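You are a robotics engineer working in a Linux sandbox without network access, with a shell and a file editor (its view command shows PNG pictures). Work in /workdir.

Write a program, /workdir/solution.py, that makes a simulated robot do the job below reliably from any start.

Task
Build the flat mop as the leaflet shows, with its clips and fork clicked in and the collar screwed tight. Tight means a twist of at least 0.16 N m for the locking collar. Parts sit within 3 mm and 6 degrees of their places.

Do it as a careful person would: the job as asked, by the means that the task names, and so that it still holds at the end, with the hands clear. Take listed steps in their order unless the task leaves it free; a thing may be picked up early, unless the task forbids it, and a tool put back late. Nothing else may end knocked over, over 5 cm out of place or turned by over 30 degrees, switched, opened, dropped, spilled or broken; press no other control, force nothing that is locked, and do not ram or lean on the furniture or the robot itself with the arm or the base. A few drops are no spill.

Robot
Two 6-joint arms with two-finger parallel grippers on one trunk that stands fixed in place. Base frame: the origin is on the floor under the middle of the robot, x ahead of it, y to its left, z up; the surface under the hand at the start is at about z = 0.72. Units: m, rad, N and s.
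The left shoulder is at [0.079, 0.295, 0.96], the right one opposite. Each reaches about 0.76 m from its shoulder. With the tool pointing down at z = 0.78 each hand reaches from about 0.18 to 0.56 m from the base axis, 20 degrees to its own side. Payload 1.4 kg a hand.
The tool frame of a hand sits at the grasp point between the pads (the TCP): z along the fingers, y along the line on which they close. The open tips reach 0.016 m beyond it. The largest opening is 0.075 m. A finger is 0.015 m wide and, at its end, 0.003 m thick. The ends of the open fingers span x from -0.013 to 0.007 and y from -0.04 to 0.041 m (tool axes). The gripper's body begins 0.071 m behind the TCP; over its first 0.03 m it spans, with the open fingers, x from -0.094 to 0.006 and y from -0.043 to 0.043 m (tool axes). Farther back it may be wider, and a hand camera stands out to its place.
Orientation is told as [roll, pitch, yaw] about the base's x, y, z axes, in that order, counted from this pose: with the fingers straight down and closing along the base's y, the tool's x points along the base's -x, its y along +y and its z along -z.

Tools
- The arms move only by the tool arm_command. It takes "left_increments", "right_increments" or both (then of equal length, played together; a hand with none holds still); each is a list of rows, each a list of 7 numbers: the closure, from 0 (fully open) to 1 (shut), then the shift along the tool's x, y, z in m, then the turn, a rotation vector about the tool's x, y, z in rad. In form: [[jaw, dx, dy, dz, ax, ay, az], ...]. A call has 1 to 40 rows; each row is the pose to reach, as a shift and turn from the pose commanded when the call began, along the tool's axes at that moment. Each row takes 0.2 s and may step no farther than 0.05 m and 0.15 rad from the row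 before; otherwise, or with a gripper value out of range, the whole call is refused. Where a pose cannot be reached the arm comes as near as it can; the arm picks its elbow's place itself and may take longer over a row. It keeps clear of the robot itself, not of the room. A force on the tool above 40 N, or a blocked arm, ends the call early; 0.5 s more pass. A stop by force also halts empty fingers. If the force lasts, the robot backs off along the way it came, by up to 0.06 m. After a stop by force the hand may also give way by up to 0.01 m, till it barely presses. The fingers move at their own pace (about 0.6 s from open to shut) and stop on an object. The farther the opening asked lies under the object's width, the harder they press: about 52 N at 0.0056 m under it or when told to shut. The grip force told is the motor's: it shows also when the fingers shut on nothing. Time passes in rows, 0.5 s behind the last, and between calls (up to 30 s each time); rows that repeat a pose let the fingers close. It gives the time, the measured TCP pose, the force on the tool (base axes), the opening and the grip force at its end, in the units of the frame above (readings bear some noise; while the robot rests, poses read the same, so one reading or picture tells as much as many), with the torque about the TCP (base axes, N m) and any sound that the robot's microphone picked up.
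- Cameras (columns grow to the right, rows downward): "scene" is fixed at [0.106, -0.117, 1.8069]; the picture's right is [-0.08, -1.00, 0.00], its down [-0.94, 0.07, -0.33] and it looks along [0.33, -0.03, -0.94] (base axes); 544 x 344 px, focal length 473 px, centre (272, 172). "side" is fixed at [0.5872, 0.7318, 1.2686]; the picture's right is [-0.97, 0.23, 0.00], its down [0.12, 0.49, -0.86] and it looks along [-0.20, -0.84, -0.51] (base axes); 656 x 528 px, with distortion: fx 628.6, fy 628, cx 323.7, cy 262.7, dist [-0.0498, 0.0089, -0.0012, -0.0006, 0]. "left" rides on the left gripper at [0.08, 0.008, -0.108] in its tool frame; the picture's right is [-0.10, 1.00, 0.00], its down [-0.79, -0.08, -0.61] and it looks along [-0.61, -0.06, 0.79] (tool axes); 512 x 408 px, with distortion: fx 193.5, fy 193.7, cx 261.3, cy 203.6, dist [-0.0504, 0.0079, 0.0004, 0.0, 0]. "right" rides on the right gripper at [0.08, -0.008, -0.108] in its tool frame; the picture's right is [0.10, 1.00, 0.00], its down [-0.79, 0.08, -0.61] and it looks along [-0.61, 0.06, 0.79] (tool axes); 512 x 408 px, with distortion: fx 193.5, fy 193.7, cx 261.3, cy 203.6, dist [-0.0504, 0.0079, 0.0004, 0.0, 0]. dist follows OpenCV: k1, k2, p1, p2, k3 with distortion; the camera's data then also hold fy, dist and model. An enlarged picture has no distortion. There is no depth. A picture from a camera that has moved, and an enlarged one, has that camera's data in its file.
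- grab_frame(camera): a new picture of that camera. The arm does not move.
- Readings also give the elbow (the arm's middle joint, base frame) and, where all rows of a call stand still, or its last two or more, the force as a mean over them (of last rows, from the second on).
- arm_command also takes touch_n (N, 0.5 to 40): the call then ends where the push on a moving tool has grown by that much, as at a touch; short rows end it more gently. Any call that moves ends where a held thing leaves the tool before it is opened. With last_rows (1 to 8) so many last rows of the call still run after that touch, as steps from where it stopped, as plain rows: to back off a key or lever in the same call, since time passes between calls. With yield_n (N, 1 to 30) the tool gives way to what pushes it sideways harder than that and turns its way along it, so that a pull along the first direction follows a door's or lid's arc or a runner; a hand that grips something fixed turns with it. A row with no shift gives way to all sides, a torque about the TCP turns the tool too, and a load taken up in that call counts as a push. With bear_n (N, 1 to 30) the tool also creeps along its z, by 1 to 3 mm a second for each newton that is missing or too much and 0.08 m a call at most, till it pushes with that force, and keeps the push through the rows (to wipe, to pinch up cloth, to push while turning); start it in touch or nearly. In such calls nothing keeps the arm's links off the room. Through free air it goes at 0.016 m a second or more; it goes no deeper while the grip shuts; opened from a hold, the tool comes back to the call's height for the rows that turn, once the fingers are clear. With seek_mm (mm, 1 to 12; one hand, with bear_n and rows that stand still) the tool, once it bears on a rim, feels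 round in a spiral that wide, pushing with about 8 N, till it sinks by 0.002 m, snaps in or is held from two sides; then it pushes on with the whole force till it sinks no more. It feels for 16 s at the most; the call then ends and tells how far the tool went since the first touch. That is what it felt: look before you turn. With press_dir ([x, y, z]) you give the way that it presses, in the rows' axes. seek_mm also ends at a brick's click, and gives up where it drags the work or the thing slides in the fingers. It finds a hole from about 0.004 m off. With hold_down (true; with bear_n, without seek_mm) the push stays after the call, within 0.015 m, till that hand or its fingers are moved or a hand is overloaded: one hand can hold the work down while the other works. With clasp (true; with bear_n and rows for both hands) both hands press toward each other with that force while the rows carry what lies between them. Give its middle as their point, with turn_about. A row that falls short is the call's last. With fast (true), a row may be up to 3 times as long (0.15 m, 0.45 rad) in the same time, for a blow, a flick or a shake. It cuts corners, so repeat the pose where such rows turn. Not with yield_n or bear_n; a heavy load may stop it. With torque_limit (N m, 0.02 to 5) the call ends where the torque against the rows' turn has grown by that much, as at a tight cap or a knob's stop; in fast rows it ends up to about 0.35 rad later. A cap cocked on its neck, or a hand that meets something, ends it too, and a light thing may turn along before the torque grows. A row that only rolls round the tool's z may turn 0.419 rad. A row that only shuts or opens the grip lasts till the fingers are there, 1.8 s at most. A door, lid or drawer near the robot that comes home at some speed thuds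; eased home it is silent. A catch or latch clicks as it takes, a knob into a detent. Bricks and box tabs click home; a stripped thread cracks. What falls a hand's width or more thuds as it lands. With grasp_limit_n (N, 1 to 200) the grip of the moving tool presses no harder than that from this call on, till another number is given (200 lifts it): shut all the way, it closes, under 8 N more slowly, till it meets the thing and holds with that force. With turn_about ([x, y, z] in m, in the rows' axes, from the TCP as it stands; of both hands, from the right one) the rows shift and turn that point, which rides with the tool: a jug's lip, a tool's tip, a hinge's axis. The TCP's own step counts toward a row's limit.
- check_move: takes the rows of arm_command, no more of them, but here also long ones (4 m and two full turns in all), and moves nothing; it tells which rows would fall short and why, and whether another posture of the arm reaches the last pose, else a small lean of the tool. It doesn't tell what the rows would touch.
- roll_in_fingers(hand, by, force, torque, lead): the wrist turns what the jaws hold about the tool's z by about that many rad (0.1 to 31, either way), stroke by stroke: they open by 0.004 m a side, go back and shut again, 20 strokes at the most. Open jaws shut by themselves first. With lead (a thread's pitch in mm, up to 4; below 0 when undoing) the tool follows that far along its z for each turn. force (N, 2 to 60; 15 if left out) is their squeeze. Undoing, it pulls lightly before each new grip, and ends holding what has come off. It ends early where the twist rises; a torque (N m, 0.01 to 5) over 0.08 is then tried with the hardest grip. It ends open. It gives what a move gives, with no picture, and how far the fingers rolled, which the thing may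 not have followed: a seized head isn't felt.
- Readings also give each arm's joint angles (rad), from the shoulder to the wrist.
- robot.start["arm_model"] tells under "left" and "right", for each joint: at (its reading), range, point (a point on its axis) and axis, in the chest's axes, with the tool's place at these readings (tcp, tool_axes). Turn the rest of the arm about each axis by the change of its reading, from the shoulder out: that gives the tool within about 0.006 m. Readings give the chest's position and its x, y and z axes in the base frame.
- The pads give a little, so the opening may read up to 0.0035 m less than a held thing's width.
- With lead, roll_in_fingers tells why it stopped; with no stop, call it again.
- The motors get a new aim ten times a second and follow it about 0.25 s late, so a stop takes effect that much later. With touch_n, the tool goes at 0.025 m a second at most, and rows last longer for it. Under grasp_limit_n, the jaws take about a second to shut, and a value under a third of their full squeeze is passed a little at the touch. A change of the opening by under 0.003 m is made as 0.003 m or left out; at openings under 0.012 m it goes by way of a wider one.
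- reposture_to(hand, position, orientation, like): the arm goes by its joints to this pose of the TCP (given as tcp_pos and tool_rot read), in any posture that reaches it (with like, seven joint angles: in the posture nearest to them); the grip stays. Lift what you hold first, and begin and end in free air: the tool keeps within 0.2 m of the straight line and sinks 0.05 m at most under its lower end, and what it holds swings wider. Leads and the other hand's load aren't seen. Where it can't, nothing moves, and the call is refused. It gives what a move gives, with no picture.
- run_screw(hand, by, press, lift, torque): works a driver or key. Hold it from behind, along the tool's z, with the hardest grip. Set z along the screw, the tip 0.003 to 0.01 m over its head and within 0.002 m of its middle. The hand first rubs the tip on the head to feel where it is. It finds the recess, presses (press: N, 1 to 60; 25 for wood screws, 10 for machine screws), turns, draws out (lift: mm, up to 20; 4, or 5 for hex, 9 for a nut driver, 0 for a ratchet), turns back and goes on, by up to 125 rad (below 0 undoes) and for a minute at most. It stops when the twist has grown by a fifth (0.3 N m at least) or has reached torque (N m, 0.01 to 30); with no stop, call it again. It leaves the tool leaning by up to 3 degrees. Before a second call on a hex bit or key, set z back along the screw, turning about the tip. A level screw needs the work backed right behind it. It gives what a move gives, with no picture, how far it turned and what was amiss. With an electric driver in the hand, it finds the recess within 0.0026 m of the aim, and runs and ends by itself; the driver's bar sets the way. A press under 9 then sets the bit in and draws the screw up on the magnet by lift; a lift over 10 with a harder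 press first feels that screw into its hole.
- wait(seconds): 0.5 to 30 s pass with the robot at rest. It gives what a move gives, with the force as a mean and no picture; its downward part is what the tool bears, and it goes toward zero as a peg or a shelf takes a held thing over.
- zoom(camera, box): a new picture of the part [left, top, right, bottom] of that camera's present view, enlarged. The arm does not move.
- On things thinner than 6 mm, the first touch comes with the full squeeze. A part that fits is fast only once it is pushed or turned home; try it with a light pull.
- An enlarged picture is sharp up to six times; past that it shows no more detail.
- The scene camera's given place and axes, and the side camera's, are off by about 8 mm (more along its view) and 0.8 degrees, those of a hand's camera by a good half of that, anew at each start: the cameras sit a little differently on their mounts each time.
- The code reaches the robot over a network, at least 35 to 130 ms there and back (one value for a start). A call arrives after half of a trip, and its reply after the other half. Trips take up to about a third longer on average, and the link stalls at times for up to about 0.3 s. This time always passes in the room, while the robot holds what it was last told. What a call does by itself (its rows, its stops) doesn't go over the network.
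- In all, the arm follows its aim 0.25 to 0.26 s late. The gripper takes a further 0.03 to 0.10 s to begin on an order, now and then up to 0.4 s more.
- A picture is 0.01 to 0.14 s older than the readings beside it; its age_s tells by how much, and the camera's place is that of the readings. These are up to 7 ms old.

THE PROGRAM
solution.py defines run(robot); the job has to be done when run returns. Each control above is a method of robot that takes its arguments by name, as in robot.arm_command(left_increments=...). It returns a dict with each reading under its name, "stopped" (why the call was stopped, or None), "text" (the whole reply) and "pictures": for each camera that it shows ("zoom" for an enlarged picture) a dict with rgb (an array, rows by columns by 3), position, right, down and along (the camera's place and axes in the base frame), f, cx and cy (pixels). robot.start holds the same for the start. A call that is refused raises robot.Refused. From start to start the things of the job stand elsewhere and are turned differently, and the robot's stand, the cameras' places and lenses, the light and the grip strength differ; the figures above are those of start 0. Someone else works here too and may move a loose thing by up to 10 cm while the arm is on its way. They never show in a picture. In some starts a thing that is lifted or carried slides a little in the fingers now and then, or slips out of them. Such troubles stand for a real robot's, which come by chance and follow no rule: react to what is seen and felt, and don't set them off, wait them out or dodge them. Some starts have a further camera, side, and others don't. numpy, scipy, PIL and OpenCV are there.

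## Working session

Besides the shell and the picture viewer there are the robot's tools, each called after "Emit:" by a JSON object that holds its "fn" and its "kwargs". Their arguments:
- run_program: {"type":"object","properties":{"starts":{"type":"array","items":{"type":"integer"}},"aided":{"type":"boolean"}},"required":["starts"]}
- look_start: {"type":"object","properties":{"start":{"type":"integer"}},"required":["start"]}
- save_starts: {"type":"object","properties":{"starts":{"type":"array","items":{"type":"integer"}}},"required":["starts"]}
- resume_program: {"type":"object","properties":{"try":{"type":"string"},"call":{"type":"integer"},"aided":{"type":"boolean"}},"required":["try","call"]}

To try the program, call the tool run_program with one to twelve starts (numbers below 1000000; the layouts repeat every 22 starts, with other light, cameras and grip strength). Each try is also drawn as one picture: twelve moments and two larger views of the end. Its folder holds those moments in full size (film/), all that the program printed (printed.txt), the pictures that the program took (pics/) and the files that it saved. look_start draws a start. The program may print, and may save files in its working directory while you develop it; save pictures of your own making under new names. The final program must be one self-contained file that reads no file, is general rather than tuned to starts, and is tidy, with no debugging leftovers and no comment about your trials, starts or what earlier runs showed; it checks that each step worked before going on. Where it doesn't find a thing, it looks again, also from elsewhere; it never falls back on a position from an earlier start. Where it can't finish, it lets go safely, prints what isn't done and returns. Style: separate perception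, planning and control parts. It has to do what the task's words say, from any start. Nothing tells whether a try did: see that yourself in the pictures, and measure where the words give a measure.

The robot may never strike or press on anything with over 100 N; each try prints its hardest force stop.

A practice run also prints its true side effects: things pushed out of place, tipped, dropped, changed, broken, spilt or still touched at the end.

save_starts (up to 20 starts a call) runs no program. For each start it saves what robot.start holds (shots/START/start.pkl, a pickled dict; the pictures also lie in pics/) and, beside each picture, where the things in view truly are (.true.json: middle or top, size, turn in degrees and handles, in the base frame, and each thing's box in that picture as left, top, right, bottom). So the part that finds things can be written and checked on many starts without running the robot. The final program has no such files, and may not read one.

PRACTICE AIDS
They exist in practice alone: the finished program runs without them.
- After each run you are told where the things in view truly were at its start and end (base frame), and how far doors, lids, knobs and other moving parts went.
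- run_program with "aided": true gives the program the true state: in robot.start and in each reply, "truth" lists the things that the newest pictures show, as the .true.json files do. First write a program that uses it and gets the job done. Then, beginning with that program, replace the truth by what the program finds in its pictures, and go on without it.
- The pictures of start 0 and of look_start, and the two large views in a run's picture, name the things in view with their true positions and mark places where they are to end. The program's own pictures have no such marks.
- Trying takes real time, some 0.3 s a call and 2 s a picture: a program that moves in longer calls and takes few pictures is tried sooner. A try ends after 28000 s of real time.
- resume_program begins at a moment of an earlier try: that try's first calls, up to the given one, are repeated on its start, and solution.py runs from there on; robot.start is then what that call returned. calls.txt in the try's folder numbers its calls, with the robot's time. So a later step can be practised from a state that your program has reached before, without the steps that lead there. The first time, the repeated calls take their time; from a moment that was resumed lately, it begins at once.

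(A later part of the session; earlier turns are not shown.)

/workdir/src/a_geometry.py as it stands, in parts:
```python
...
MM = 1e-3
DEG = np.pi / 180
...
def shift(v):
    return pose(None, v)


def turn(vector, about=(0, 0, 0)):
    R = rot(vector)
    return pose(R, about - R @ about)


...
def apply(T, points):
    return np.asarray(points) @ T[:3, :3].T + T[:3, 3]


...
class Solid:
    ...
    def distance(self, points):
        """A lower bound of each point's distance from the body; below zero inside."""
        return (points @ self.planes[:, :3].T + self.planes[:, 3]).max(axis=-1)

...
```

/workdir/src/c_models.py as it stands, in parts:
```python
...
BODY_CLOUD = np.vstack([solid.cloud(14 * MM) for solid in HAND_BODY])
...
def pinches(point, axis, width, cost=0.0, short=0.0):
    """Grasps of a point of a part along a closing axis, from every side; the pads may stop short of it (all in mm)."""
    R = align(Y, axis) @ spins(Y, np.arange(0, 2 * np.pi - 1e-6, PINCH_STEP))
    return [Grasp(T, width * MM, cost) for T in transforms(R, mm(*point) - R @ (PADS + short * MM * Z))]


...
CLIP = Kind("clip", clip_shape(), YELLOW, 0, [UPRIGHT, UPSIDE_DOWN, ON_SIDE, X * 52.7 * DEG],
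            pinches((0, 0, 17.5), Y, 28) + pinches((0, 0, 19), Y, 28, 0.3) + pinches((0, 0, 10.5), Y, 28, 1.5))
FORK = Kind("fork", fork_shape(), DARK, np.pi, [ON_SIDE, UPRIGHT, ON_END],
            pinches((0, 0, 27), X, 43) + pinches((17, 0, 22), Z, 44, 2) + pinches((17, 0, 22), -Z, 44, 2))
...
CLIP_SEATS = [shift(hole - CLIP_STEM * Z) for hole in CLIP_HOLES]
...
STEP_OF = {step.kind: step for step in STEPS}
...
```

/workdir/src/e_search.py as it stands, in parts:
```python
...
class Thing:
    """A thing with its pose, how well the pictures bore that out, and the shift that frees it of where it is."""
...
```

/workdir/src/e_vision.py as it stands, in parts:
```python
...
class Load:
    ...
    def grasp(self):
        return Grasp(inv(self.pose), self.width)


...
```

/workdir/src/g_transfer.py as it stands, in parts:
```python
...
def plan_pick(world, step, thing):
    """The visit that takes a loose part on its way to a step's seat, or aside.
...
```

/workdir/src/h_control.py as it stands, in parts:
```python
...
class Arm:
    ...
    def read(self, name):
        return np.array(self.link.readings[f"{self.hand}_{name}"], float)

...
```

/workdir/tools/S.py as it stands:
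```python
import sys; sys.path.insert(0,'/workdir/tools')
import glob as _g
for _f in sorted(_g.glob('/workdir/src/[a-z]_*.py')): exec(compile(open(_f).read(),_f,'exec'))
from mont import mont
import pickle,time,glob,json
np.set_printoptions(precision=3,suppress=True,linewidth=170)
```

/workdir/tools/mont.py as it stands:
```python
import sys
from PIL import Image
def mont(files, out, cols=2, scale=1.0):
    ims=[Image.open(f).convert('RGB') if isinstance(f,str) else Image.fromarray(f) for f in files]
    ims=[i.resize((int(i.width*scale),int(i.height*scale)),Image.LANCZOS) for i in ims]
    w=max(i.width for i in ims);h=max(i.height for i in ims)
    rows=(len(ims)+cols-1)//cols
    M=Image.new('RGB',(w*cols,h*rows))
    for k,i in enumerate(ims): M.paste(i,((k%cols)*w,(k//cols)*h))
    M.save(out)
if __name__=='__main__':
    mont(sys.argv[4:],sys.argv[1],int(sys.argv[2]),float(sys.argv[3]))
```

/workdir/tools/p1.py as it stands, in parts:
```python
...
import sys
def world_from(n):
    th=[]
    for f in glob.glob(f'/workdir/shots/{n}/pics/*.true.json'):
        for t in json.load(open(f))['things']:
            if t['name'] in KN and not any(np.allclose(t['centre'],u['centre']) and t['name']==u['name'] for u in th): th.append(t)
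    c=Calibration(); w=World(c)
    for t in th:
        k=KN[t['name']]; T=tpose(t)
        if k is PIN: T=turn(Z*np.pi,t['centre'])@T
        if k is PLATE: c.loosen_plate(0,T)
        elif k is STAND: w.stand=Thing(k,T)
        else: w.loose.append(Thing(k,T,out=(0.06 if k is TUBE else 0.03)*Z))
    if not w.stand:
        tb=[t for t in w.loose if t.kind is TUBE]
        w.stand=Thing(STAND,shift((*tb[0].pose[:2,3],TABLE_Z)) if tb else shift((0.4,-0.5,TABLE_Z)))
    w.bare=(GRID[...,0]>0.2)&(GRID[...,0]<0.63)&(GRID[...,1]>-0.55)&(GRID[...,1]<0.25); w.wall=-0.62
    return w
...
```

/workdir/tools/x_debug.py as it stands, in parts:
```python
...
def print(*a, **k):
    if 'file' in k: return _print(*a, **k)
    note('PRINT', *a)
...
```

View /workdir/runs/108_start222/film.png

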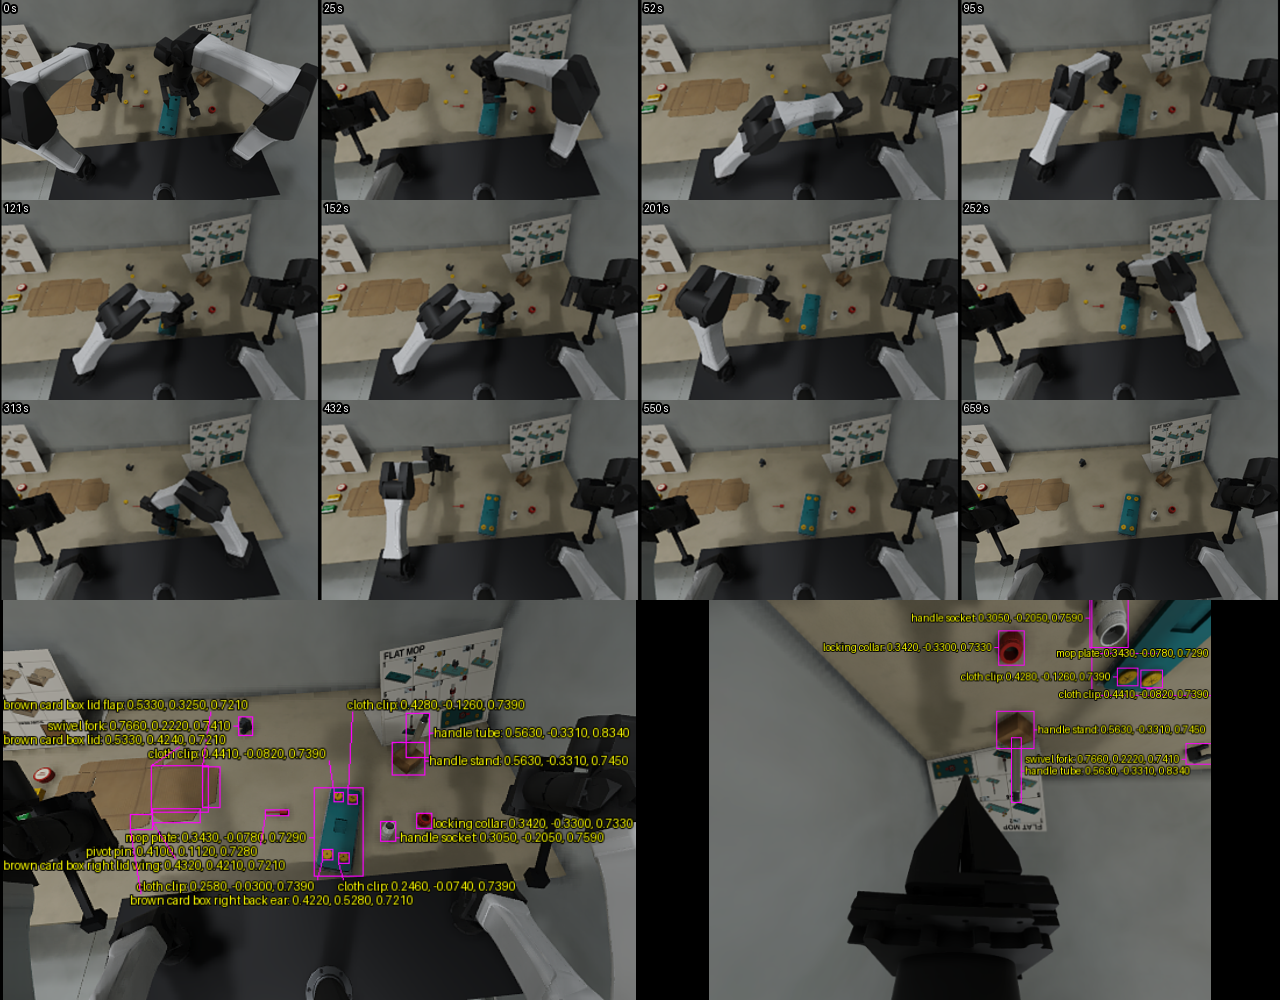

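```bash
cd /workdir
sed -n 205,320p src/c_models.py; sed -n 1,60p src/g_transfer.py; grep -n "" runs/108_start222/calls.txt | sed -n 300,400p | awk '{printf "%s %s %s; ", $1,$2,$4}'
```

```text
    corners = shape.corners @ R.T
    middle = (corners.min(axis=0) + corners.max(axis=0)) / 2
    return pose(R, (-middle[0], -middle[1], TABLE_Z - corners[:, 2].min()))


PINCH_STEP = 3.75 * DEG


@dataclass
class Grasp:
    """The tool's pose in a part's frame, the part's width between the pads, and how much less it is liked."""
    tool: np.ndarray
    width: float
    cost: float = 0.0


def pinches(point, axis, width, cost=0.0, short=0.0):
    """Grasps of a point of a part along a closing axis, from every side; the pads may stop short of it (all in mm)."""
    R = align(Y, axis) @ spins(Y, np.arange(0, 2 * np.pi - 1e-6, PINCH_STEP))
    return [Grasp(T, width * MM, cost) for T in transforms(R, mm(*point) - R @ (PADS + short * MM * Z))]


@dataclass(eq=False)
class Kind:
    """A kind of part: its shape, how it can lie on the table and how it can be held.

    Its first rest is the usual one. It looks the same after a turn by the period about its z (0: any turn).
    """
    name: str
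    shape: Shape
    colour: int
    period: float
    rests: list
    grasps: list = field(default_factory=list)
    centred: bool = True

    def __post_init__(self):
        self.rests = [resting(self.shape, rot(vector)) if self.centred else shift(TABLE_Z * Z) for vector in self.rests]
        corners = self.shape.corners
        self.middle = (corners.min(axis=0) + corners.max(axis=0)) / 2
        self.radius = np.linalg.norm(corners - self.middle, axis=1).max()
        self.hull = Solid(corners)
        self.cloud = np.vstack([solid.cloud(10 * MM) for solid in self.shape.solids])
        self.twins = transforms(spins(Z, np.arange(0, 6.28, self.period or 15 * DEG)), 0 * Z)
        self.grasps = [grasp for grasp in self.grasps if min(
            solid.distance(apply(grasp.tool, BODY_CLOUD)).min() for solid in self.shape.solids) > 8 * MM]

    def twin_near(self, T, other):
        """The pose that looks like T and is turned least from the other."""
        R = T[:3, :3].T @ other[:3, :3]
        spin = np.arctan2(R[1, 0] - R[0, 1], R[0, 0] + R[1, 1])
        return T @ turn(Z * (spin - wrap(spin, self.period) if self.period else spin))


UPRIGHT, ON_SIDE, ON_END, UPSIDE_DOWN = 0 * X, X * np.pi / 2, Y * np.pi / 2, X * np.pi
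PLATE = Kind("plate", plate_shape(), TEAL, np.pi, [UPRIGHT])
LEAFLET = Kind("leaflet", leaflet_shape(), TEAL, 2 * np.pi, [UPRIGHT], centred=False)
STAND = Kind("stand", stand_shape(), WOOD, np.pi / 2, [UPRIGHT])
CLIP = Kind("clip", clip_shape(), YELLOW, 0, [UPRIGHT, UPSIDE_DOWN, ON_SIDE, X * 52.7 * DEG],
            pinches((0, 0, 17.5), Y, 28) + pinches((0, 0, 19), Y, 28, 0.3) + pinches((0, 0, 10.5), Y, 28, 1.5))
FORK = Kind("fork", fork_shape(), DARK, np.pi, [ON_SIDE, UPRIGHT, ON_END],
            pinches((0, 0, 27), X, 43) + pinches((17, 0, 22), Z, 44, 2) + pinches((17, 0, 22), -Z, 44, 2))
SOCKET = Kind("socket", socket_shape(), GREY, np.pi, [UPRIGHT, UPSIDE_DOWN, ON_SIDE, ON_END],
              [grasp for a in range(0, 180, 30) for grasp in pinches((0, 0, 47), rot(Z * a * DEG) @ X, 32)])
PIN = Kind("pin", pin_shape(), RED, 2 * np.pi, [UPRIGHT],
           [grasp for sign in (1, -1)
            for grasp in pinches((-14, 0, 2), sign * Y, 16) + pinches((-12, 0, 0), sign * X, 24, 4, 9)])
TUBE = Kind("tube", tube_shape(), DARK, 0, [ON_SIDE],
            pinches((0, 0, 100), Y, 22) + pinches((0, 0, 135), Y, 22, 0.3) + pinches((0, 0, 170), Y, 22, 0.6))
COLLAR = Kind("collar", collar_shape(), RED, 0, [UPRIGHT, UPSIDE_DOWN, ON_SIDE], pinches((0, 0, 11), Y, 39))


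def thumbs(point, way, yaws, width=0, hinge=Y):
    """Poses of the tool whose fingertips, that far apart, push a point of a part along a way (mm and degrees).

    The tool tilts about one of its axes, which stays level.
    """
    tilts = spins(hinge, np.arange(-50, 51, 5) * DEG)
    R = (spins(Z, np.array(yaws) * DEG)[:, None] @ TOOL_DOWN @ tilts).reshape(-1, 3, 3)
    tips = mm(*itertools.product((-5.5, 5.5), (-3, 3), (0,)), *itertools.product((-12, 5.5), (-4, 4), (-8,)))
    places = mm(*point) - np.outer((way @ R @ tips.T).max(axis=1), way) - R @ (FINGER_REACH * Z)
    return [Grasp(T, width * MM) for T in transforms(R, places)]


@dataclass
class Step:
    """A step of the leaflet: the part's seats in the plate's frame, the way in (in its own axes) and how deep.

    The part counts as in if it is seen no more than the slack short of its seat. One that may need a last push
    also has the ways to give it one.
    """
    kind: Kind
    seats: list
    way: np.ndarray
    depth: float
    slack: float
    presses: list = ()


FORK_SEAT = shift(-RECESS_DEPTH * Z)
SOCKET_SEAT = FORK_SEAT @ shift(FORK_BASE * Z)
TUBE_SEAT = SOCKET_SEAT @ shift((SOCKET_HEIGHT - SOCKET_BORE) * Z)
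COLLAR_SEAT = SOCKET_SEAT @ shift((SOCKET_HEIGHT - SOCKET_THREAD) * Z)
DROOP = shift(-1.2 * MM * Z) @ turn(-11 * DEG * Y)
END_FOR_END = turn(Z * np.pi, mm(-11.9, 0, 0))
PIN_SEATS = [turn(Z * a) @ FORK_SEAT @ shift((-FORK_HALF, 0, HINGE_HEIGHT)) for a in (0, np.pi)]
CLIP_SEATS = [shift(hole - CLIP_STEM * Z) for hole in CLIP_HOLES]
STEPS = [*[Step(CLIP, CLIP_SEATS, -Z, CLIP_STEM, 2 * MM, thumbs((0, 0, 19), -Z, [0]))] * 4,
         Step(FORK, [FORK_SEAT], -Z, RECESS_DEPTH, 1.5 * MM, thumbs((0, 0, 43.8), -Z, [90], 31)),
         Step(SOCKET, [SOCKET_SEAT], -Z, FORK_HEIGHT - FORK_BASE, 3.3 * MM,
              [Grasp(grasp.tool, COLLAR_WIDTH + FINGER_GAP + 5 * MM) for grasp in SOCKET.grasps]),
         Step(PIN, PIN_SEATS, X, PIN_LENGTH, 2.8 * MM, thumbs((-23.8, 0, -3), X, range(0, 360, 15))),
         Step(TUBE, [TUBE_SEAT], -Z, SOCKET_BORE, 8 * MM),
         Step(COLLAR, [COLLAR_SEAT], -Z, TUBE_SEAT[2, 3] + TUBE_LENGTH - COLLAR_SEAT[2, 3], 25 * MM)]
STEP_OF = {step.kind: step for step in STEPS}
LEVELLING = Step(PIN, PIN_SEATS, -Z, 0, 0, thumbs((-17, 0, 7.9), -Z, np.r_[45:136:9, 225:316:9], 0, X))
# =============================================================================
# Planning: how a part gets to its seat
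# =============================================================================

HOVER, STAND_OFF = mm(4, 60)
REGRASP_COST, FAR_OUT = 2.5, 0.65
BLIND_SIGHTS = {CLIP: (70 * DEG, 78 * DEG), PIN: (58 * DEG, 72 * DEG)}
END_ON_SIGHT = 55 * DEG, 80 * DEG
LEANS = np.array([8, 16, 30, 50, 60, 80, 100, 120, 150]) * DEG
HAND_OUTLINE = hand_cloud(0.03)[ConvexHull(hand_cloud(0.03)).vertices]


@dataclass(eq=False)
class Station:
    """A pose in which a part lies or may be put, the shift that frees it from there, and what a visit costs extra."""
    pose: np.ndarray
    out: np.ndarray
    seat: np.ndarray = None
    final: bool = False
    cost: float = 0.0


@dataclass
class Visit:
    """A hand at a station, with the part's pose there and the grasp on it."""
    hand: str
    station: Station
    pose: np.ndarray
    grasp: Grasp

    @property
    def tool(self):
        return self.pose @ self.grasp.tool


def seat_stations(world, step):
    return [Station(world.plate @ seat, -(step.depth + HOVER) * (world.plate @ seat)[:3, :3] @ step.way, seat, True)
            for seat in world.free_seats(step)]


def free_spots(world, radius, most, without=None):
    """Bare places on the table with that much room around them, spread out, the roomiest first."""
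    room = cv2.distanceTransform(world.bare.astype(np.uint8), cv2.DIST_L2, 3)[::5, ::5].ravel() * CELL
    places = GRID[::5, ::5].reshape(-1, 2)
    keep = (room > radius) & (np.abs(places[:, 0] - 0.45) < 0.19) & (np.abs(places[:, 1]) < 0.5)
    places = np.c_[places[keep], np.full(keep.sum(), TABLE_Z + 0.01)]
    apart = np.min([solid.distance(places) for solid in world.obstacles(without)], axis=0)
    spots = []
    for k in np.argsort(-np.minimum(apart, 0.07) + 0.1 * np.abs(places[:, 0] - 0.42) + 0.03 * np.abs(places[:, 1])):
        if apart[k] > radius + 0.012 and all(np.linalg.norm(places[k] - spot) > 0.07 for spot in spots):
            spots.append(places[k])
    return spots[:most]


def relay_stations(world, kind, without=None, fallen=False):
    """Where a part can be put down to be taken anew; one that has fallen may have to be laid on its side."""
    spots = free_spots(world, 0.012 + min(kind.radius / 2, 0.025), 14, without)
    places = list(itertools.product(spots, kind.rests[:2 if kind is FORK else 1]))
    if fallen:
        places += itertools.product(spots[:5], kind.rests[2:])
300:300 503.9 zoom; 301:301 504.0 zoom; 302:302 504.1 zoom; 303:303 504.1 zoom; 304:304 504.2 zoom; 305:305 513.6 arm_command; 306:306 513.7 zoom; 307:307 521.4 arm_command; 308:308 521.5 zoom; 309:309 521.6 zoom; 310:310 524.4 arm_command; 311:311 524.4 zoom; 312:312 527.1 arm_command; 313:313 527.2 zoom; 314:314 527.3 zoom; 315:315 527.3 zoom; 316:316 527.4 zoom; 317:317 527.5 zoom; 318:318 527.6 zoom; 319:319 527.6 zoom; 320:320 537.2 arm_command; 321:321 537.3 zoom; 322:322 544.5 arm_command; 323:323 544.6 zoom; 324:324 544.7 zoom; 325:325 547.5 arm_command; 326:326 547.6 zoom; 327:327 550.3 arm_command; 328:328 550.4 zoom; 329:329 550.4 zoom; 330:330 550.5 zoom; 331:331 550.6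 zoom; 332:332 550.7 zoom; 333:333 550.7 zoom; 334:334 550.8 zoom; 335:335 561.1 arm_command; 336:336 561.1 zoom; 337:337 568.1 arm_command; 338:338 568.1 zoom; 339:339 568.2 zoom; 340:340 571.1 arm_command; 341:341 571.1 zoom; 342:342 573.8 arm_command; 343:343 573.9 zoom; 344:344 574.0 zoom; 345:345 574.0 zoom; 346:346 574.1 zoom; 347:347 574.2 zoom; 348:348 574.2 zoom; 349:349 574.3 zoom; 350:350 583.6 arm_command; 351:351 583.7 zoom; 352:352 590.9 arm_command; 353:353 590.9 zoom; 354:354 591.0 zoom; 355:355 593.8 arm_command; 356:356 593.9 zoom; 357:357 596.6 arm_command; 358:358 596.7 zoom; 359:359 596.7 zoom; 360:360 596.8 zoom; 361:361 596.9 zoom; 362:362 597.0 zoom; 363:363 597.0 zoom; 364:364 597.1 zoom; 365:365 606.1 arm_command; 366:366 606.2 zoom; 367:367 613.3 arm_command; 368:368 613.4 zoom; 369:369 613.4 zoom; 370:370 616.2 arm_command; 371:371 616.3 zoom; 372:372 619.0 arm_command; 373:373 619.0 zoom; 374:374 619.1 zoom; 375:375 619.2 zoom; 376:376 619.2 zoom; 377:377 619.3 zoom; 378:378 619.4 zoom; 379:379 619.5 zoom; 380:380 628.6 arm_command; 381:381 628.7 zoom; 382:382 636.2 arm_command; 383:383 636.2 zoom; 384:384 636.3 zoom; 385:385 639.1 arm_command; 386:386 639.1 zoom; 387:387 641.8 arm_command; 388:388 641.9 zoom; 389:389 642.0 zoom; 390:390 642.0 zoom; 391:391 642.1 zoom; 392:392 642.2 zoom; 393:393 642.3 zoom; 394:394 642.3 zoom; 395:395 651.4 arm_command; 396:396 651.5 zoom; 397:397 658.5 arm_command; 
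```

```bash
cd /workdir; awk '$2>405 && $2<470 {printf "%s %s %s; ", $1,$2,$4}' runs/108_start222/calls.txt; echo; ls runs/108_start222/pics | grep png | sort -n | awk -F_ '$1>235 && $1<300' | tr '\n' ' '; cat /tmp/mont.py; sed -n 120,280p src/i_worker.py
```

```text
238 405.3 arm_command; 239 407.5 arm_command; 240 409.7 arm_command; 241 410.4 arm_command; 242 412.4 arm_command; 243 414.4 arm_command; 244 416.6 arm_command; 245 417.3 arm_command; 246 419.1 arm_command; 247 419.1 zoom; 248 419.4 zoom; 249 424.8 arm_command; 250 425.7 arm_command; 251 430.1 arm_command; 252 432.3 arm_command; 253 432.4 zoom; 254 434.7 arm_command; 255 436.8 arm_command; 256 438.8 arm_command; 257 440.6 arm_command; 258 442.1 arm_command; 259 443.8 arm_command; 260 443.9 zoom; 261 448.0 arm_command; 262 452.0 arm_command; 263 452.0 zoom; 264 452.1 zoom; 265 454.9 arm_command; 266 455.0 zoom; 267 457.7 arm_command; 268 457.8 zoom; 269 457.8 zoom; 270 457.9 zoom; 271 458.0 zoom; 272 458.1 zoom; 273 458.1 zoom; 274 458.2 zoom; 275 467.7 arm_command; 276 467.8 zoom; 
237_zoom.png 241_zoom.png 242_zoom.png 249_zoom.png 250_zoom.png 256_zoom.png 257_zoom.png 268_zoom.png 269_zoom.png 274_zoom.png 286_zoom.png 287_zoom.png 293_zoom.png import cv2, numpy as np, sys
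d='/workdir/runs/%s/pics/'%sys.argv[1]
ims=[]
for n in map(int,sys.argv[3:]):
    im=cv2.imread(d+'%03d_zoom.png'%n); im=((im/255.)**0.7*255).astype(np.uint8); s=min(330/im.shape[0],420/im.shape[1]); im=cv2.resize(im,None,fx=s,fy=s); im=cv2.copyMakeBorder(im,0,330-im.shape[0],0,420-im.shape[1],0); cv2.putText(im,str(n),(4,22),0,0.7,(0,255,255),2); ims.append(im)
c=int(sys.argv[2])
while len(ims)%c: ims.append(ims[0]*0)
cv2.imwrite('/tmp/m.png',np.vstack([np.hstack(ims[k:k+c]) for k in range(0,len(ims),c)]))
                    self.look_at(world.plate[:3, 3], (0.25, 0.3, 0.36, 0.43, 0.5), [hand])
                    mounted[hand] = mounted[hand] or cameras.fit_mount(hand)
                    sight_plate(cameras, world, hand, 0.03 if count < 2 else 0.012)
            self.park(*HANDS)

    def outlooks(self):
        """Sets of views of the table: from the scene camera first, then from the hands at more and more places."""
        cameras = self.cameras
        views = cameras.tiles("scene")
        self.world.bare = bare_table(views + [cameras.look("right")])
        yield views
        for hand in HANDS[::-1]:
            with self.overlooking(hand):
                views = cameras.tiles(hand)
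            yield views
        for y, x in itertools.product((-0.42, -0.12, 0.18), (0.35, 0.6)):
            with suppress(Trouble):
                with self.keeping_high():
                    hand = self.look_at(np.array([x, y, TABLE_Z]), (0.3, 0.36, 0.43, 0.5))
                yield [cameras.look(hand, table_patch((x - 0.16, x + 0.16), (y - 0.18, y + 0.18)))]

    def relocate_plate(self):
        """Finds the plate anew, wherever it may have got to."""
        finder, seen = self.spot_plate()
        for hand in self.free_hands(seen[:3, 3]):
            with self.overlooking(hand), suppress(Trouble):
                sight_plate(self.cameras, self.world, hand, 0.03)
                break
        self.cameras.align(finder, seen, self.world.plate)

    def survey(self, kinds, fallen=False):
        """Finds the plate, the stand and the loose parts of these kinds, which may have fallen."""
        world = self.world
        self.park(*HANDS)
        world.loose = []
        self.relocate_plate()
        found = {kind: [] for kind in (STAND, TUBE, CLIP, COLLAR, PIN, FORK, SOCKET) if kind in kinds or kind is STAND}
        for views in self.outlooks():
            known = world.built_things() + [world.leaflet] * bool(world.leaflet)
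            for kind in found:
                count = max(kinds.count(kind), 1)
                if kind is TUBE and found[STAND]:
                    found[TUBE] = find_tube(views, found[STAND][0], known, found[TUBE], self.mistaken)
                elif sum(thing.score > GOOD for thing in found[kind]) < count:
                    found[kind] = search(kind, views, known, count, fallen and kind is not STAND,
                                         found=found[kind], mistaken=self.mistaken)
                known += [thing for thing in found[kind][:count] if thing.score > FAINT]
            world.stand = next((thing for thing in known if thing.kind is STAND), world.stand)
            world.loose = [thing for thing in known if thing.kind in kinds and thing in found[thing.kind]]
            if found[STAND] and sum(thing.score > GOOD for thing in world.loose) == len(kinds):
                break
        if not world.stand:
            raise Trouble("the stand is not in sight")
        world.wall = min([world.wall] + [thing.hull.low[1] - 0.04 for thing in world.fixtures() + world.loose
                                         if thing.score > GOOD and thing.kind is not LEAFLET])

    def examine(self, thing, across=0 * Z):
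        """Measures a loose thing's pose from nearby; gives the view."""
        hand = self.look_at(thing.middle, (0.17, 0.21, 0.26, 0.32, 0.4), across=across)
        return self.measure(thing, hand, 0.025)

    def orient(self, socket):
        """Finds which way an upright socket's cross hole runs, which shows only from the side."""
        evidence, blockers = 0.0, self.world.blockers(socket)
        for _ in range(5):
            view = self.examine(socket, across=Z)
            evidence += hole_shown(socket.pose, view, blockers) - hole_shown(socket.pose @ QUARTER_TURN, view, blockers)
            note("HOLE", evidence, np.abs(unit(apply(inv(socket.pose), view.eye))))
            if abs(evidence) > 1.2:
                break
        if evidence < 0:
            socket.pose = socket.pose @ QUARTER_TURN

    def measure(self, thing, hand, radius):
        try:
            seen, view = sight_thing(self.cameras, self.world, hand, thing, radius)
        except Trouble:
            self.mistaken.append(thing)
            raise
        thing.pose = thing.kind.twin_near(seen, thing.pose)
        return view

    def grip(self, visit, thing):
        """Grips a part as a visit says, after a close look at it; tells whether it lay as the visit supposed."""
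        arm, planned = self.arms[visit.hand], thing.pose
        self.park(other_hand(arm.hand))
        arm.open_to(visit.grasp.width + FINGER_GAP)
        hover = visit.tool @ shift(-STAND_OFF * Z)
        self.go(arm.hand, hover)
        approach = Approach(arm, hover, hover[:3, 2])
        approach.settle(hover)
        self.measure(thing, arm.hand, 0.02)
        tool = thing.pose @ inv(planned) @ visit.tool
        change = gap(visit.tool, tool)
        if np.linalg.norm(change[:3]) > 10 * MM or np.linalg.norm(change[3:]) > 6 * DEG:
            return False
        approach.settle(tool @ shift(-STAND_OFF * Z), 1 * MM)
        with arm.way_back(visit.grasp.width + FINGER_GAP):
            for back, allowed in mm((30, 9), (10, 7), (0, 5.5)):
                arm.slide(tool @ shift(-back * Z), 0.006)
                miss = (inv(tool) @ arm.tool)[:3, 3] + back * Z
                note("pick miss", miss * 1000)
                if np.linalg.norm(miss - max(miss[2], 0) / 2 * Z) > allowed:
                    raise Trouble(f"the fingers met something on the way to the {thing.kind.name}")
            off = gap(shift(PADS), inv(arm.tool) @ tool @ shift(PADS)) * (1, 0, 1, 0, 1, 0)
            arm.open_to(0)
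            if abs(arm.width + 1.5 * MM - visit.grasp.width) > 5 * MM:
                raise Trouble(f"the fingers missed the {thing.kind.name}")
        self.world.loose.remove(thing)
        in_hand = nudge(shift(PADS), off) @ shift(-PADS) @ inv(visit.grasp.tool)
        self.load = Load(arm.hand, thing.kind, visit.grasp.width, thing.pose, in_hand, in_hand)
        return True

    def pick(self, visit, thing):
        """Grips a part and lifts it clear; a tube that sinks in the fingers is lifted that much farther."""
        if self.grip(visit, thing):
            arm, gripped = self.arms[visit.hand], self.load.pose
            arm.slide(shift(visit.station.out) @ arm.tool, 0.008)
            self.check_load()
            sunk = (arm.tool @ (gripped - self.load.pose))[2, 3]
            if thing.kind is TUBE and sunk > 5 * MM:
                arm.slide(shift(sunk * Z) @ arm.tool, 0.008)
        return self.load is not None

    def holds(self):
        return self.load is not None and abs(self.arms[self.load.hand].width + 1.5 * MM - self.load.width) < 8 * MM

    def check_load(self, also=()):
        """Measures how the part sits in the fingers; gives the view, which also holds the further points."""
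        load, arm = self.load, self.arms[self.load.hand]
        if not self.holds():
            raise Trouble(f"the {load.kind.name} has slipped out of the fingers")
        corners = apply(arm.tool @ load.pose, load.kind.hull.corners)
        view = self.cameras.look(load.hand, around([*corners, *also], 0.012))
        self.load = sight_load(view, arm.tool, load, self.world.blockers())
        return view

    def check_room(self, planned, tool):
        """Makes sure that the hand can still take the load, which may have slid since the plan, to a tool's pose."""
        load = self.load
        swung = np.linalg.norm(gap(planned.pose, load.pose)[3:]) > 25 * DEG
        if swung or load.gripped is not planned.gripped and not self.space(load.hand).admits(tool, load.width):
            raise Trouble(f"the {load.kind.name} has slid too far in the fingers")

    def let_go(self):
        """Opens the fingers and draws them back."""
        load, self.load = self.load, None
        arm = self.arms[load.hand]
        arm.open_to(load.width + FINGER_GAP * 0.8)
        arm.slide(arm.tool @ shift(-STAND_OFF * Z), 0.008)

    def put_down(self, visit):
        """Sets the held part down at a station on the way, and looks where it has come to lie."""
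        arm, planned = self.arms[visit.hand], self.load
        self.go(arm.hand, shift(visit.station.out) @ visit.tool)
        with suppress(Trouble):
            self.check_load()
        tool = visit.pose @ inv(self.load.pose)
        self.check_room(planned, tool)
        Approach(arm, tool, -Z).settle(shift(0.01 * Z) @ tool, 2 * MM)
        arm.slide(shift(-3 * MM * Z) @ tool, 0.002)
```

```bash
cd /workdir; python /tmp/mont.py 108_start222 4 241 242 249 250 256 257 268 269
```

```text
(no output)
```

View /tmp/m.png

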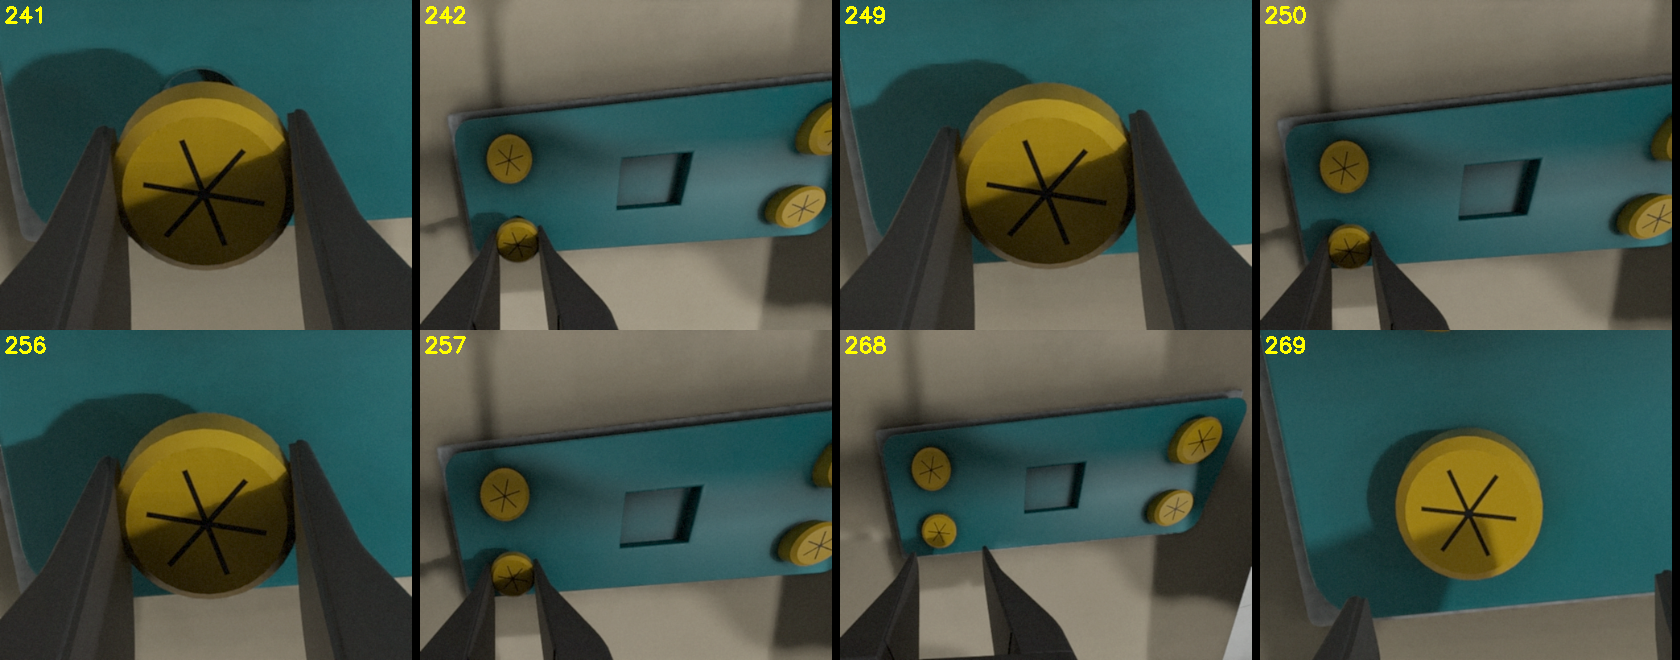

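```bash
cd /workdir; ls runs/108_start222/pics | grep png | sort -n | awk -F_ '$1>268 && $1<345' | tr '\n' ' '; python /tmp/mont.py 108_start222 4 $(ls runs/108_start222/pics | grep png | sort -n | awk -F_ '$1>270 {print $1+0}' | head -12)
```

```text
269_zoom.png 274_zoom.png 286_zoom.png 287_zoom.png 293_zoom.png 300_zoom.png 303_zoom.png 304_zoom.png 306_zoom.png 309_zoom.png 310_zoom.png 311_zoom.png 312_zoom.png 313_zoom.png 314_zoom.png 315_zoom.png 317_zoom.png 319_zoom.png 320_zoom.png 322_zoom.png 324_zoom.png 325_zoom.png 326_zoom.png 327_zoom.png 328_zoom.png 329_zoom.png 330_zoom.png 333_zoom.png 335_zoom.png 336_zoom.png 338_zoom.png 340_zoom.png 341_zoom.png 342_zoom.png 343_zoom.png 344_zoom.png 
```

View /tmp/m.png

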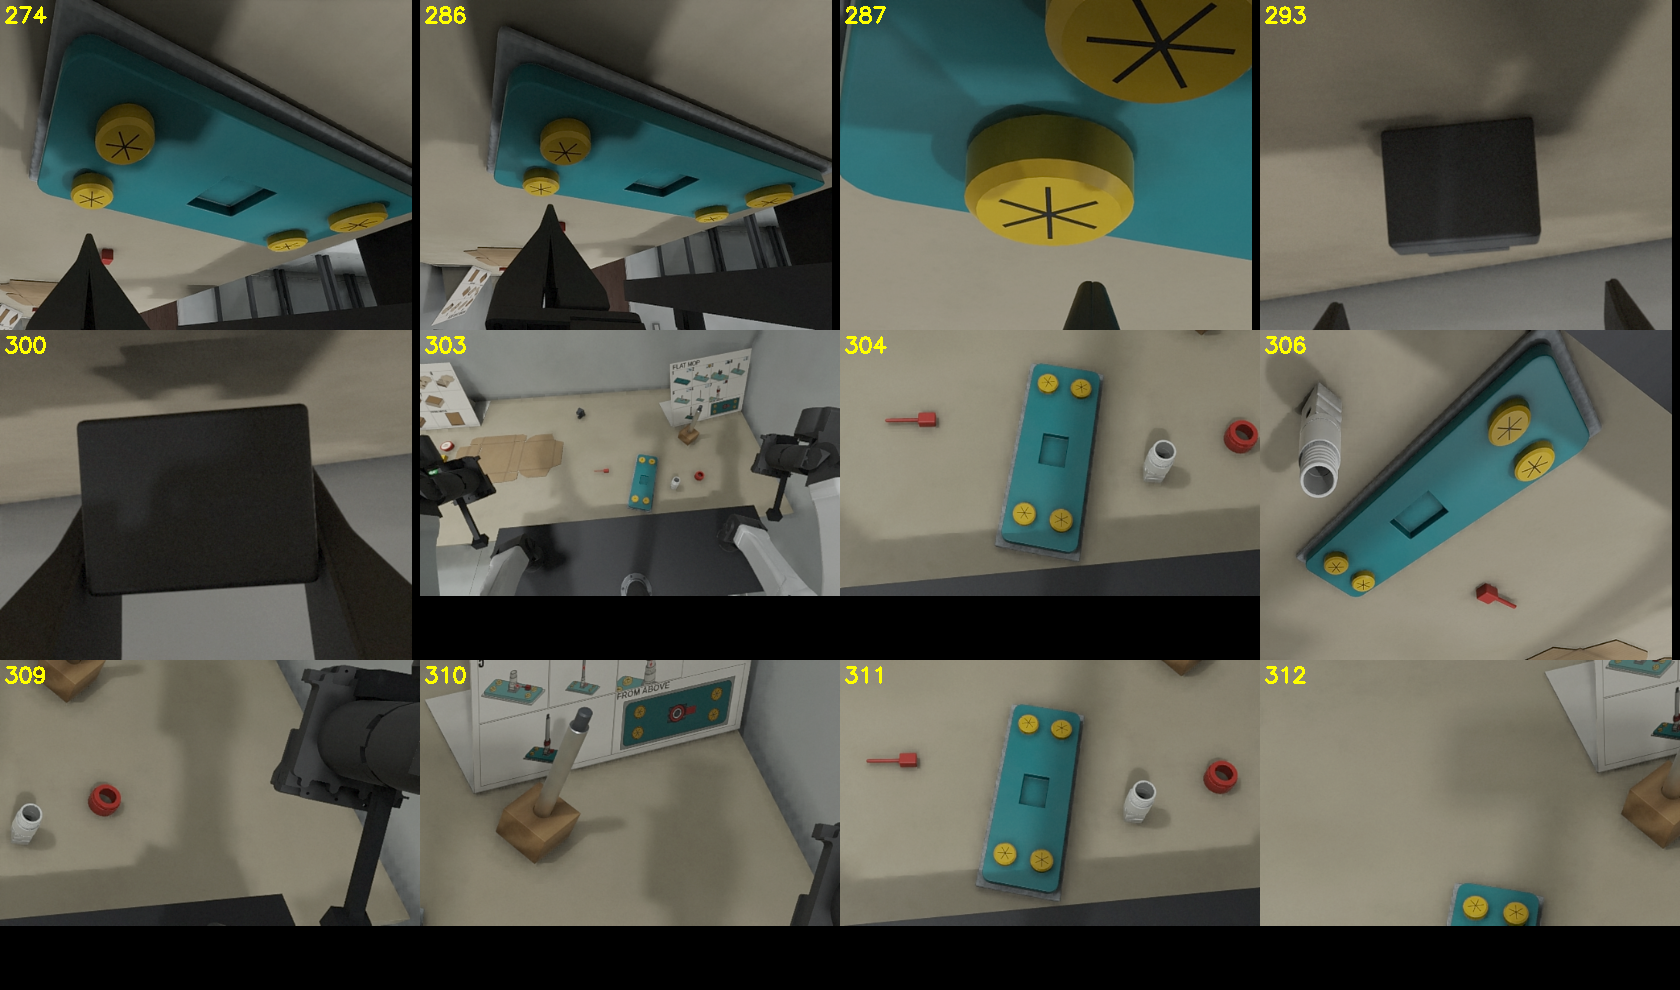

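```bash
cd /workdir; for f in runs/0[6-9]*/printed.txt runs/1*/printed.txt; do if grep -q "Not done" $f; then echo "$f: $(grep Trouble $f | sort | uniq -c | sort -rn | head -2 | cut -c1-110 | tr '\n' '|') $(grep 'Not done' $f | cut -c1-40)"; fi; done; grep -n "def fork_shape" -A14 src/c_models.py; grep -n "^FORK_" src/c_models.py
```

```text
runs/075_start106/printed.txt:      10 Trouble: the right arm finds no free way.|      1 Trouble: the fingers missed the clip.| Not done: set the pin square
runs/084_start153/printed.txt:       8 Trouble: the plate is not where it was.|      2 Trouble: something holds up the right hand.| Not done: fit the tube, fit the collar, 
runs/100_start189/printed.txt:       9 Trouble: there is no place for the pin.|      1 Trouble: the pin has slid too far in the fingers.| Not done: fit the socket, fit the pin, f
runs/103_start200/printed.txt:      10 Trouble: the left arm does not get there.| Not done: set the pin square
runs/108_start222/printed.txt:       9 Trouble: no hand can take the fork.|      1 Trouble: the left arm stopped in row 13 (left hand): the held thing left the tool; the commanded pose | Not done: fit the fork, fit the socket, 
111:def fork_shape():
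112-    solids = [mm_box((-21.5, 21.5), (-16.4, 16.4), (0, 14.3))]
113-    holes = []
114-    for side in (-1, 1):
115-        top = [(10.9 * np.cos(a), 32.9 + 10.9 * np.sin(a)) for a in np.linspace(0, np.pi, 11)]
116-        profile = top + [(-10.9, 14.3), (10.9, 14.3)]
117-        solids.append(Solid(mm(*[(side * x, y, z) for x in (12.5, 21.6) for y, z in profile])))
118-        solids.append(mm_box((-12.6, 12.6), (side * 13.8, side * 16.6), (14.3, 19.5)))
119-        hole, facing = cross_hole(DARK, 3.7, 21.6, 32.8), turn(Z * np.pi * (side < 0))
120-        holes += [hole.moved(facing), hole.moved(facing @ shift(mm(-34.1, 0, 0)))]
121-    return sum(holes, body(DARK, solids))
122-
123-
124-def socket_shape():
125-    shape = body(GREY, [mm_box((-11.8, 11.8), (-11, 11), (0, 33.4)), mm_drum((16, 33.4), (16, 60.3)),
304:FORK_SEAT = shift(-RECESS_DEPTH * Z)
```

```bash
cd /workdir; cat > /tmp/an5.py <<'EOF'
from D import *
import S, sys, json
src=open('/workdir/tools/p1.py').read(); exec(src[src.index('def world_from'):src.index('LAST=[]')])
base=list(FORK.grasps)
def ok(gs): return [g for g in gs if min(s.distance(apply(g.tool,BODY_CLOUD)).min() for s in FORK.shape.solids)>8*MM]
fam={'now':[], 'cheek':ok(pinches((17,0,30),Y,22,4)+pinches((17,0,30),-Y,22,4))}[sys.argv[1]]
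FORK.grasps=base+fam
st=STEP_OF[FORK]
for ri,rest in enumerate(FORK.rests):
  for d in (0.69,0.71):
    o='';t0=time.time()
    for yaw in range(0,180 if ri==1 else 360,30 if ri==1 else 45):
        w=world_from(2); w.loose=[t for t in w.loose if t.kind not in (FORK,CLIP)]
        w.built=[(CLIP,s) for s in CLIP_SEATS]
        T=shift((0.06+d*np.cos(-0.11),0.3+d*np.sin(-0.11),0))@turn(Z*(yaw*DEG-0.11))@rest
        th=Thing(FORK,T,out=0.03*Z); w.loose.append(th)
        try: v=plan_pick(w,st,th); o+=' %d'%(v.grasp.width*1000+.5)
        except Trouble: o+=' --'
    print(sys.argv[1],ri,d,o,'%.0fs'%(time.time()-t0),flush=True)
EOF
(tools/py /tmp/an5.py now & tools/py /tmp/an5.py cheek; wait) | sort
```

```text
cheek 0 0.69  44 44 43 44 44 43 43 43 6s
cheek 0 0.71  44 44 -- 44 44 44 43 44 7s
cheek 1 0.69  22 22 43 43 43 22 4s
cheek 1 0.71  22 22 43 43 43 22 4s
cheek 2 0.69  -- 44 44 22 22 22 44 44 5s
cheek 2 0.71  -- 44 44 22 22 22 44 44 5s
now 0 0.69  44 44 43 44 44 43 43 43 6s
now 0 0.71  44 44 -- 44 44 44 43 44 8s
now 1 0.69  -- 43 43 43 43 43 6s
now 1 0.71  -- -- 43 43 43 -- 4s
now 2 0.69  -- 44 44 44 -- 44 44 44 4s
now 2 0.71  -- 44 44 44 -- 44 44 44 5s
```

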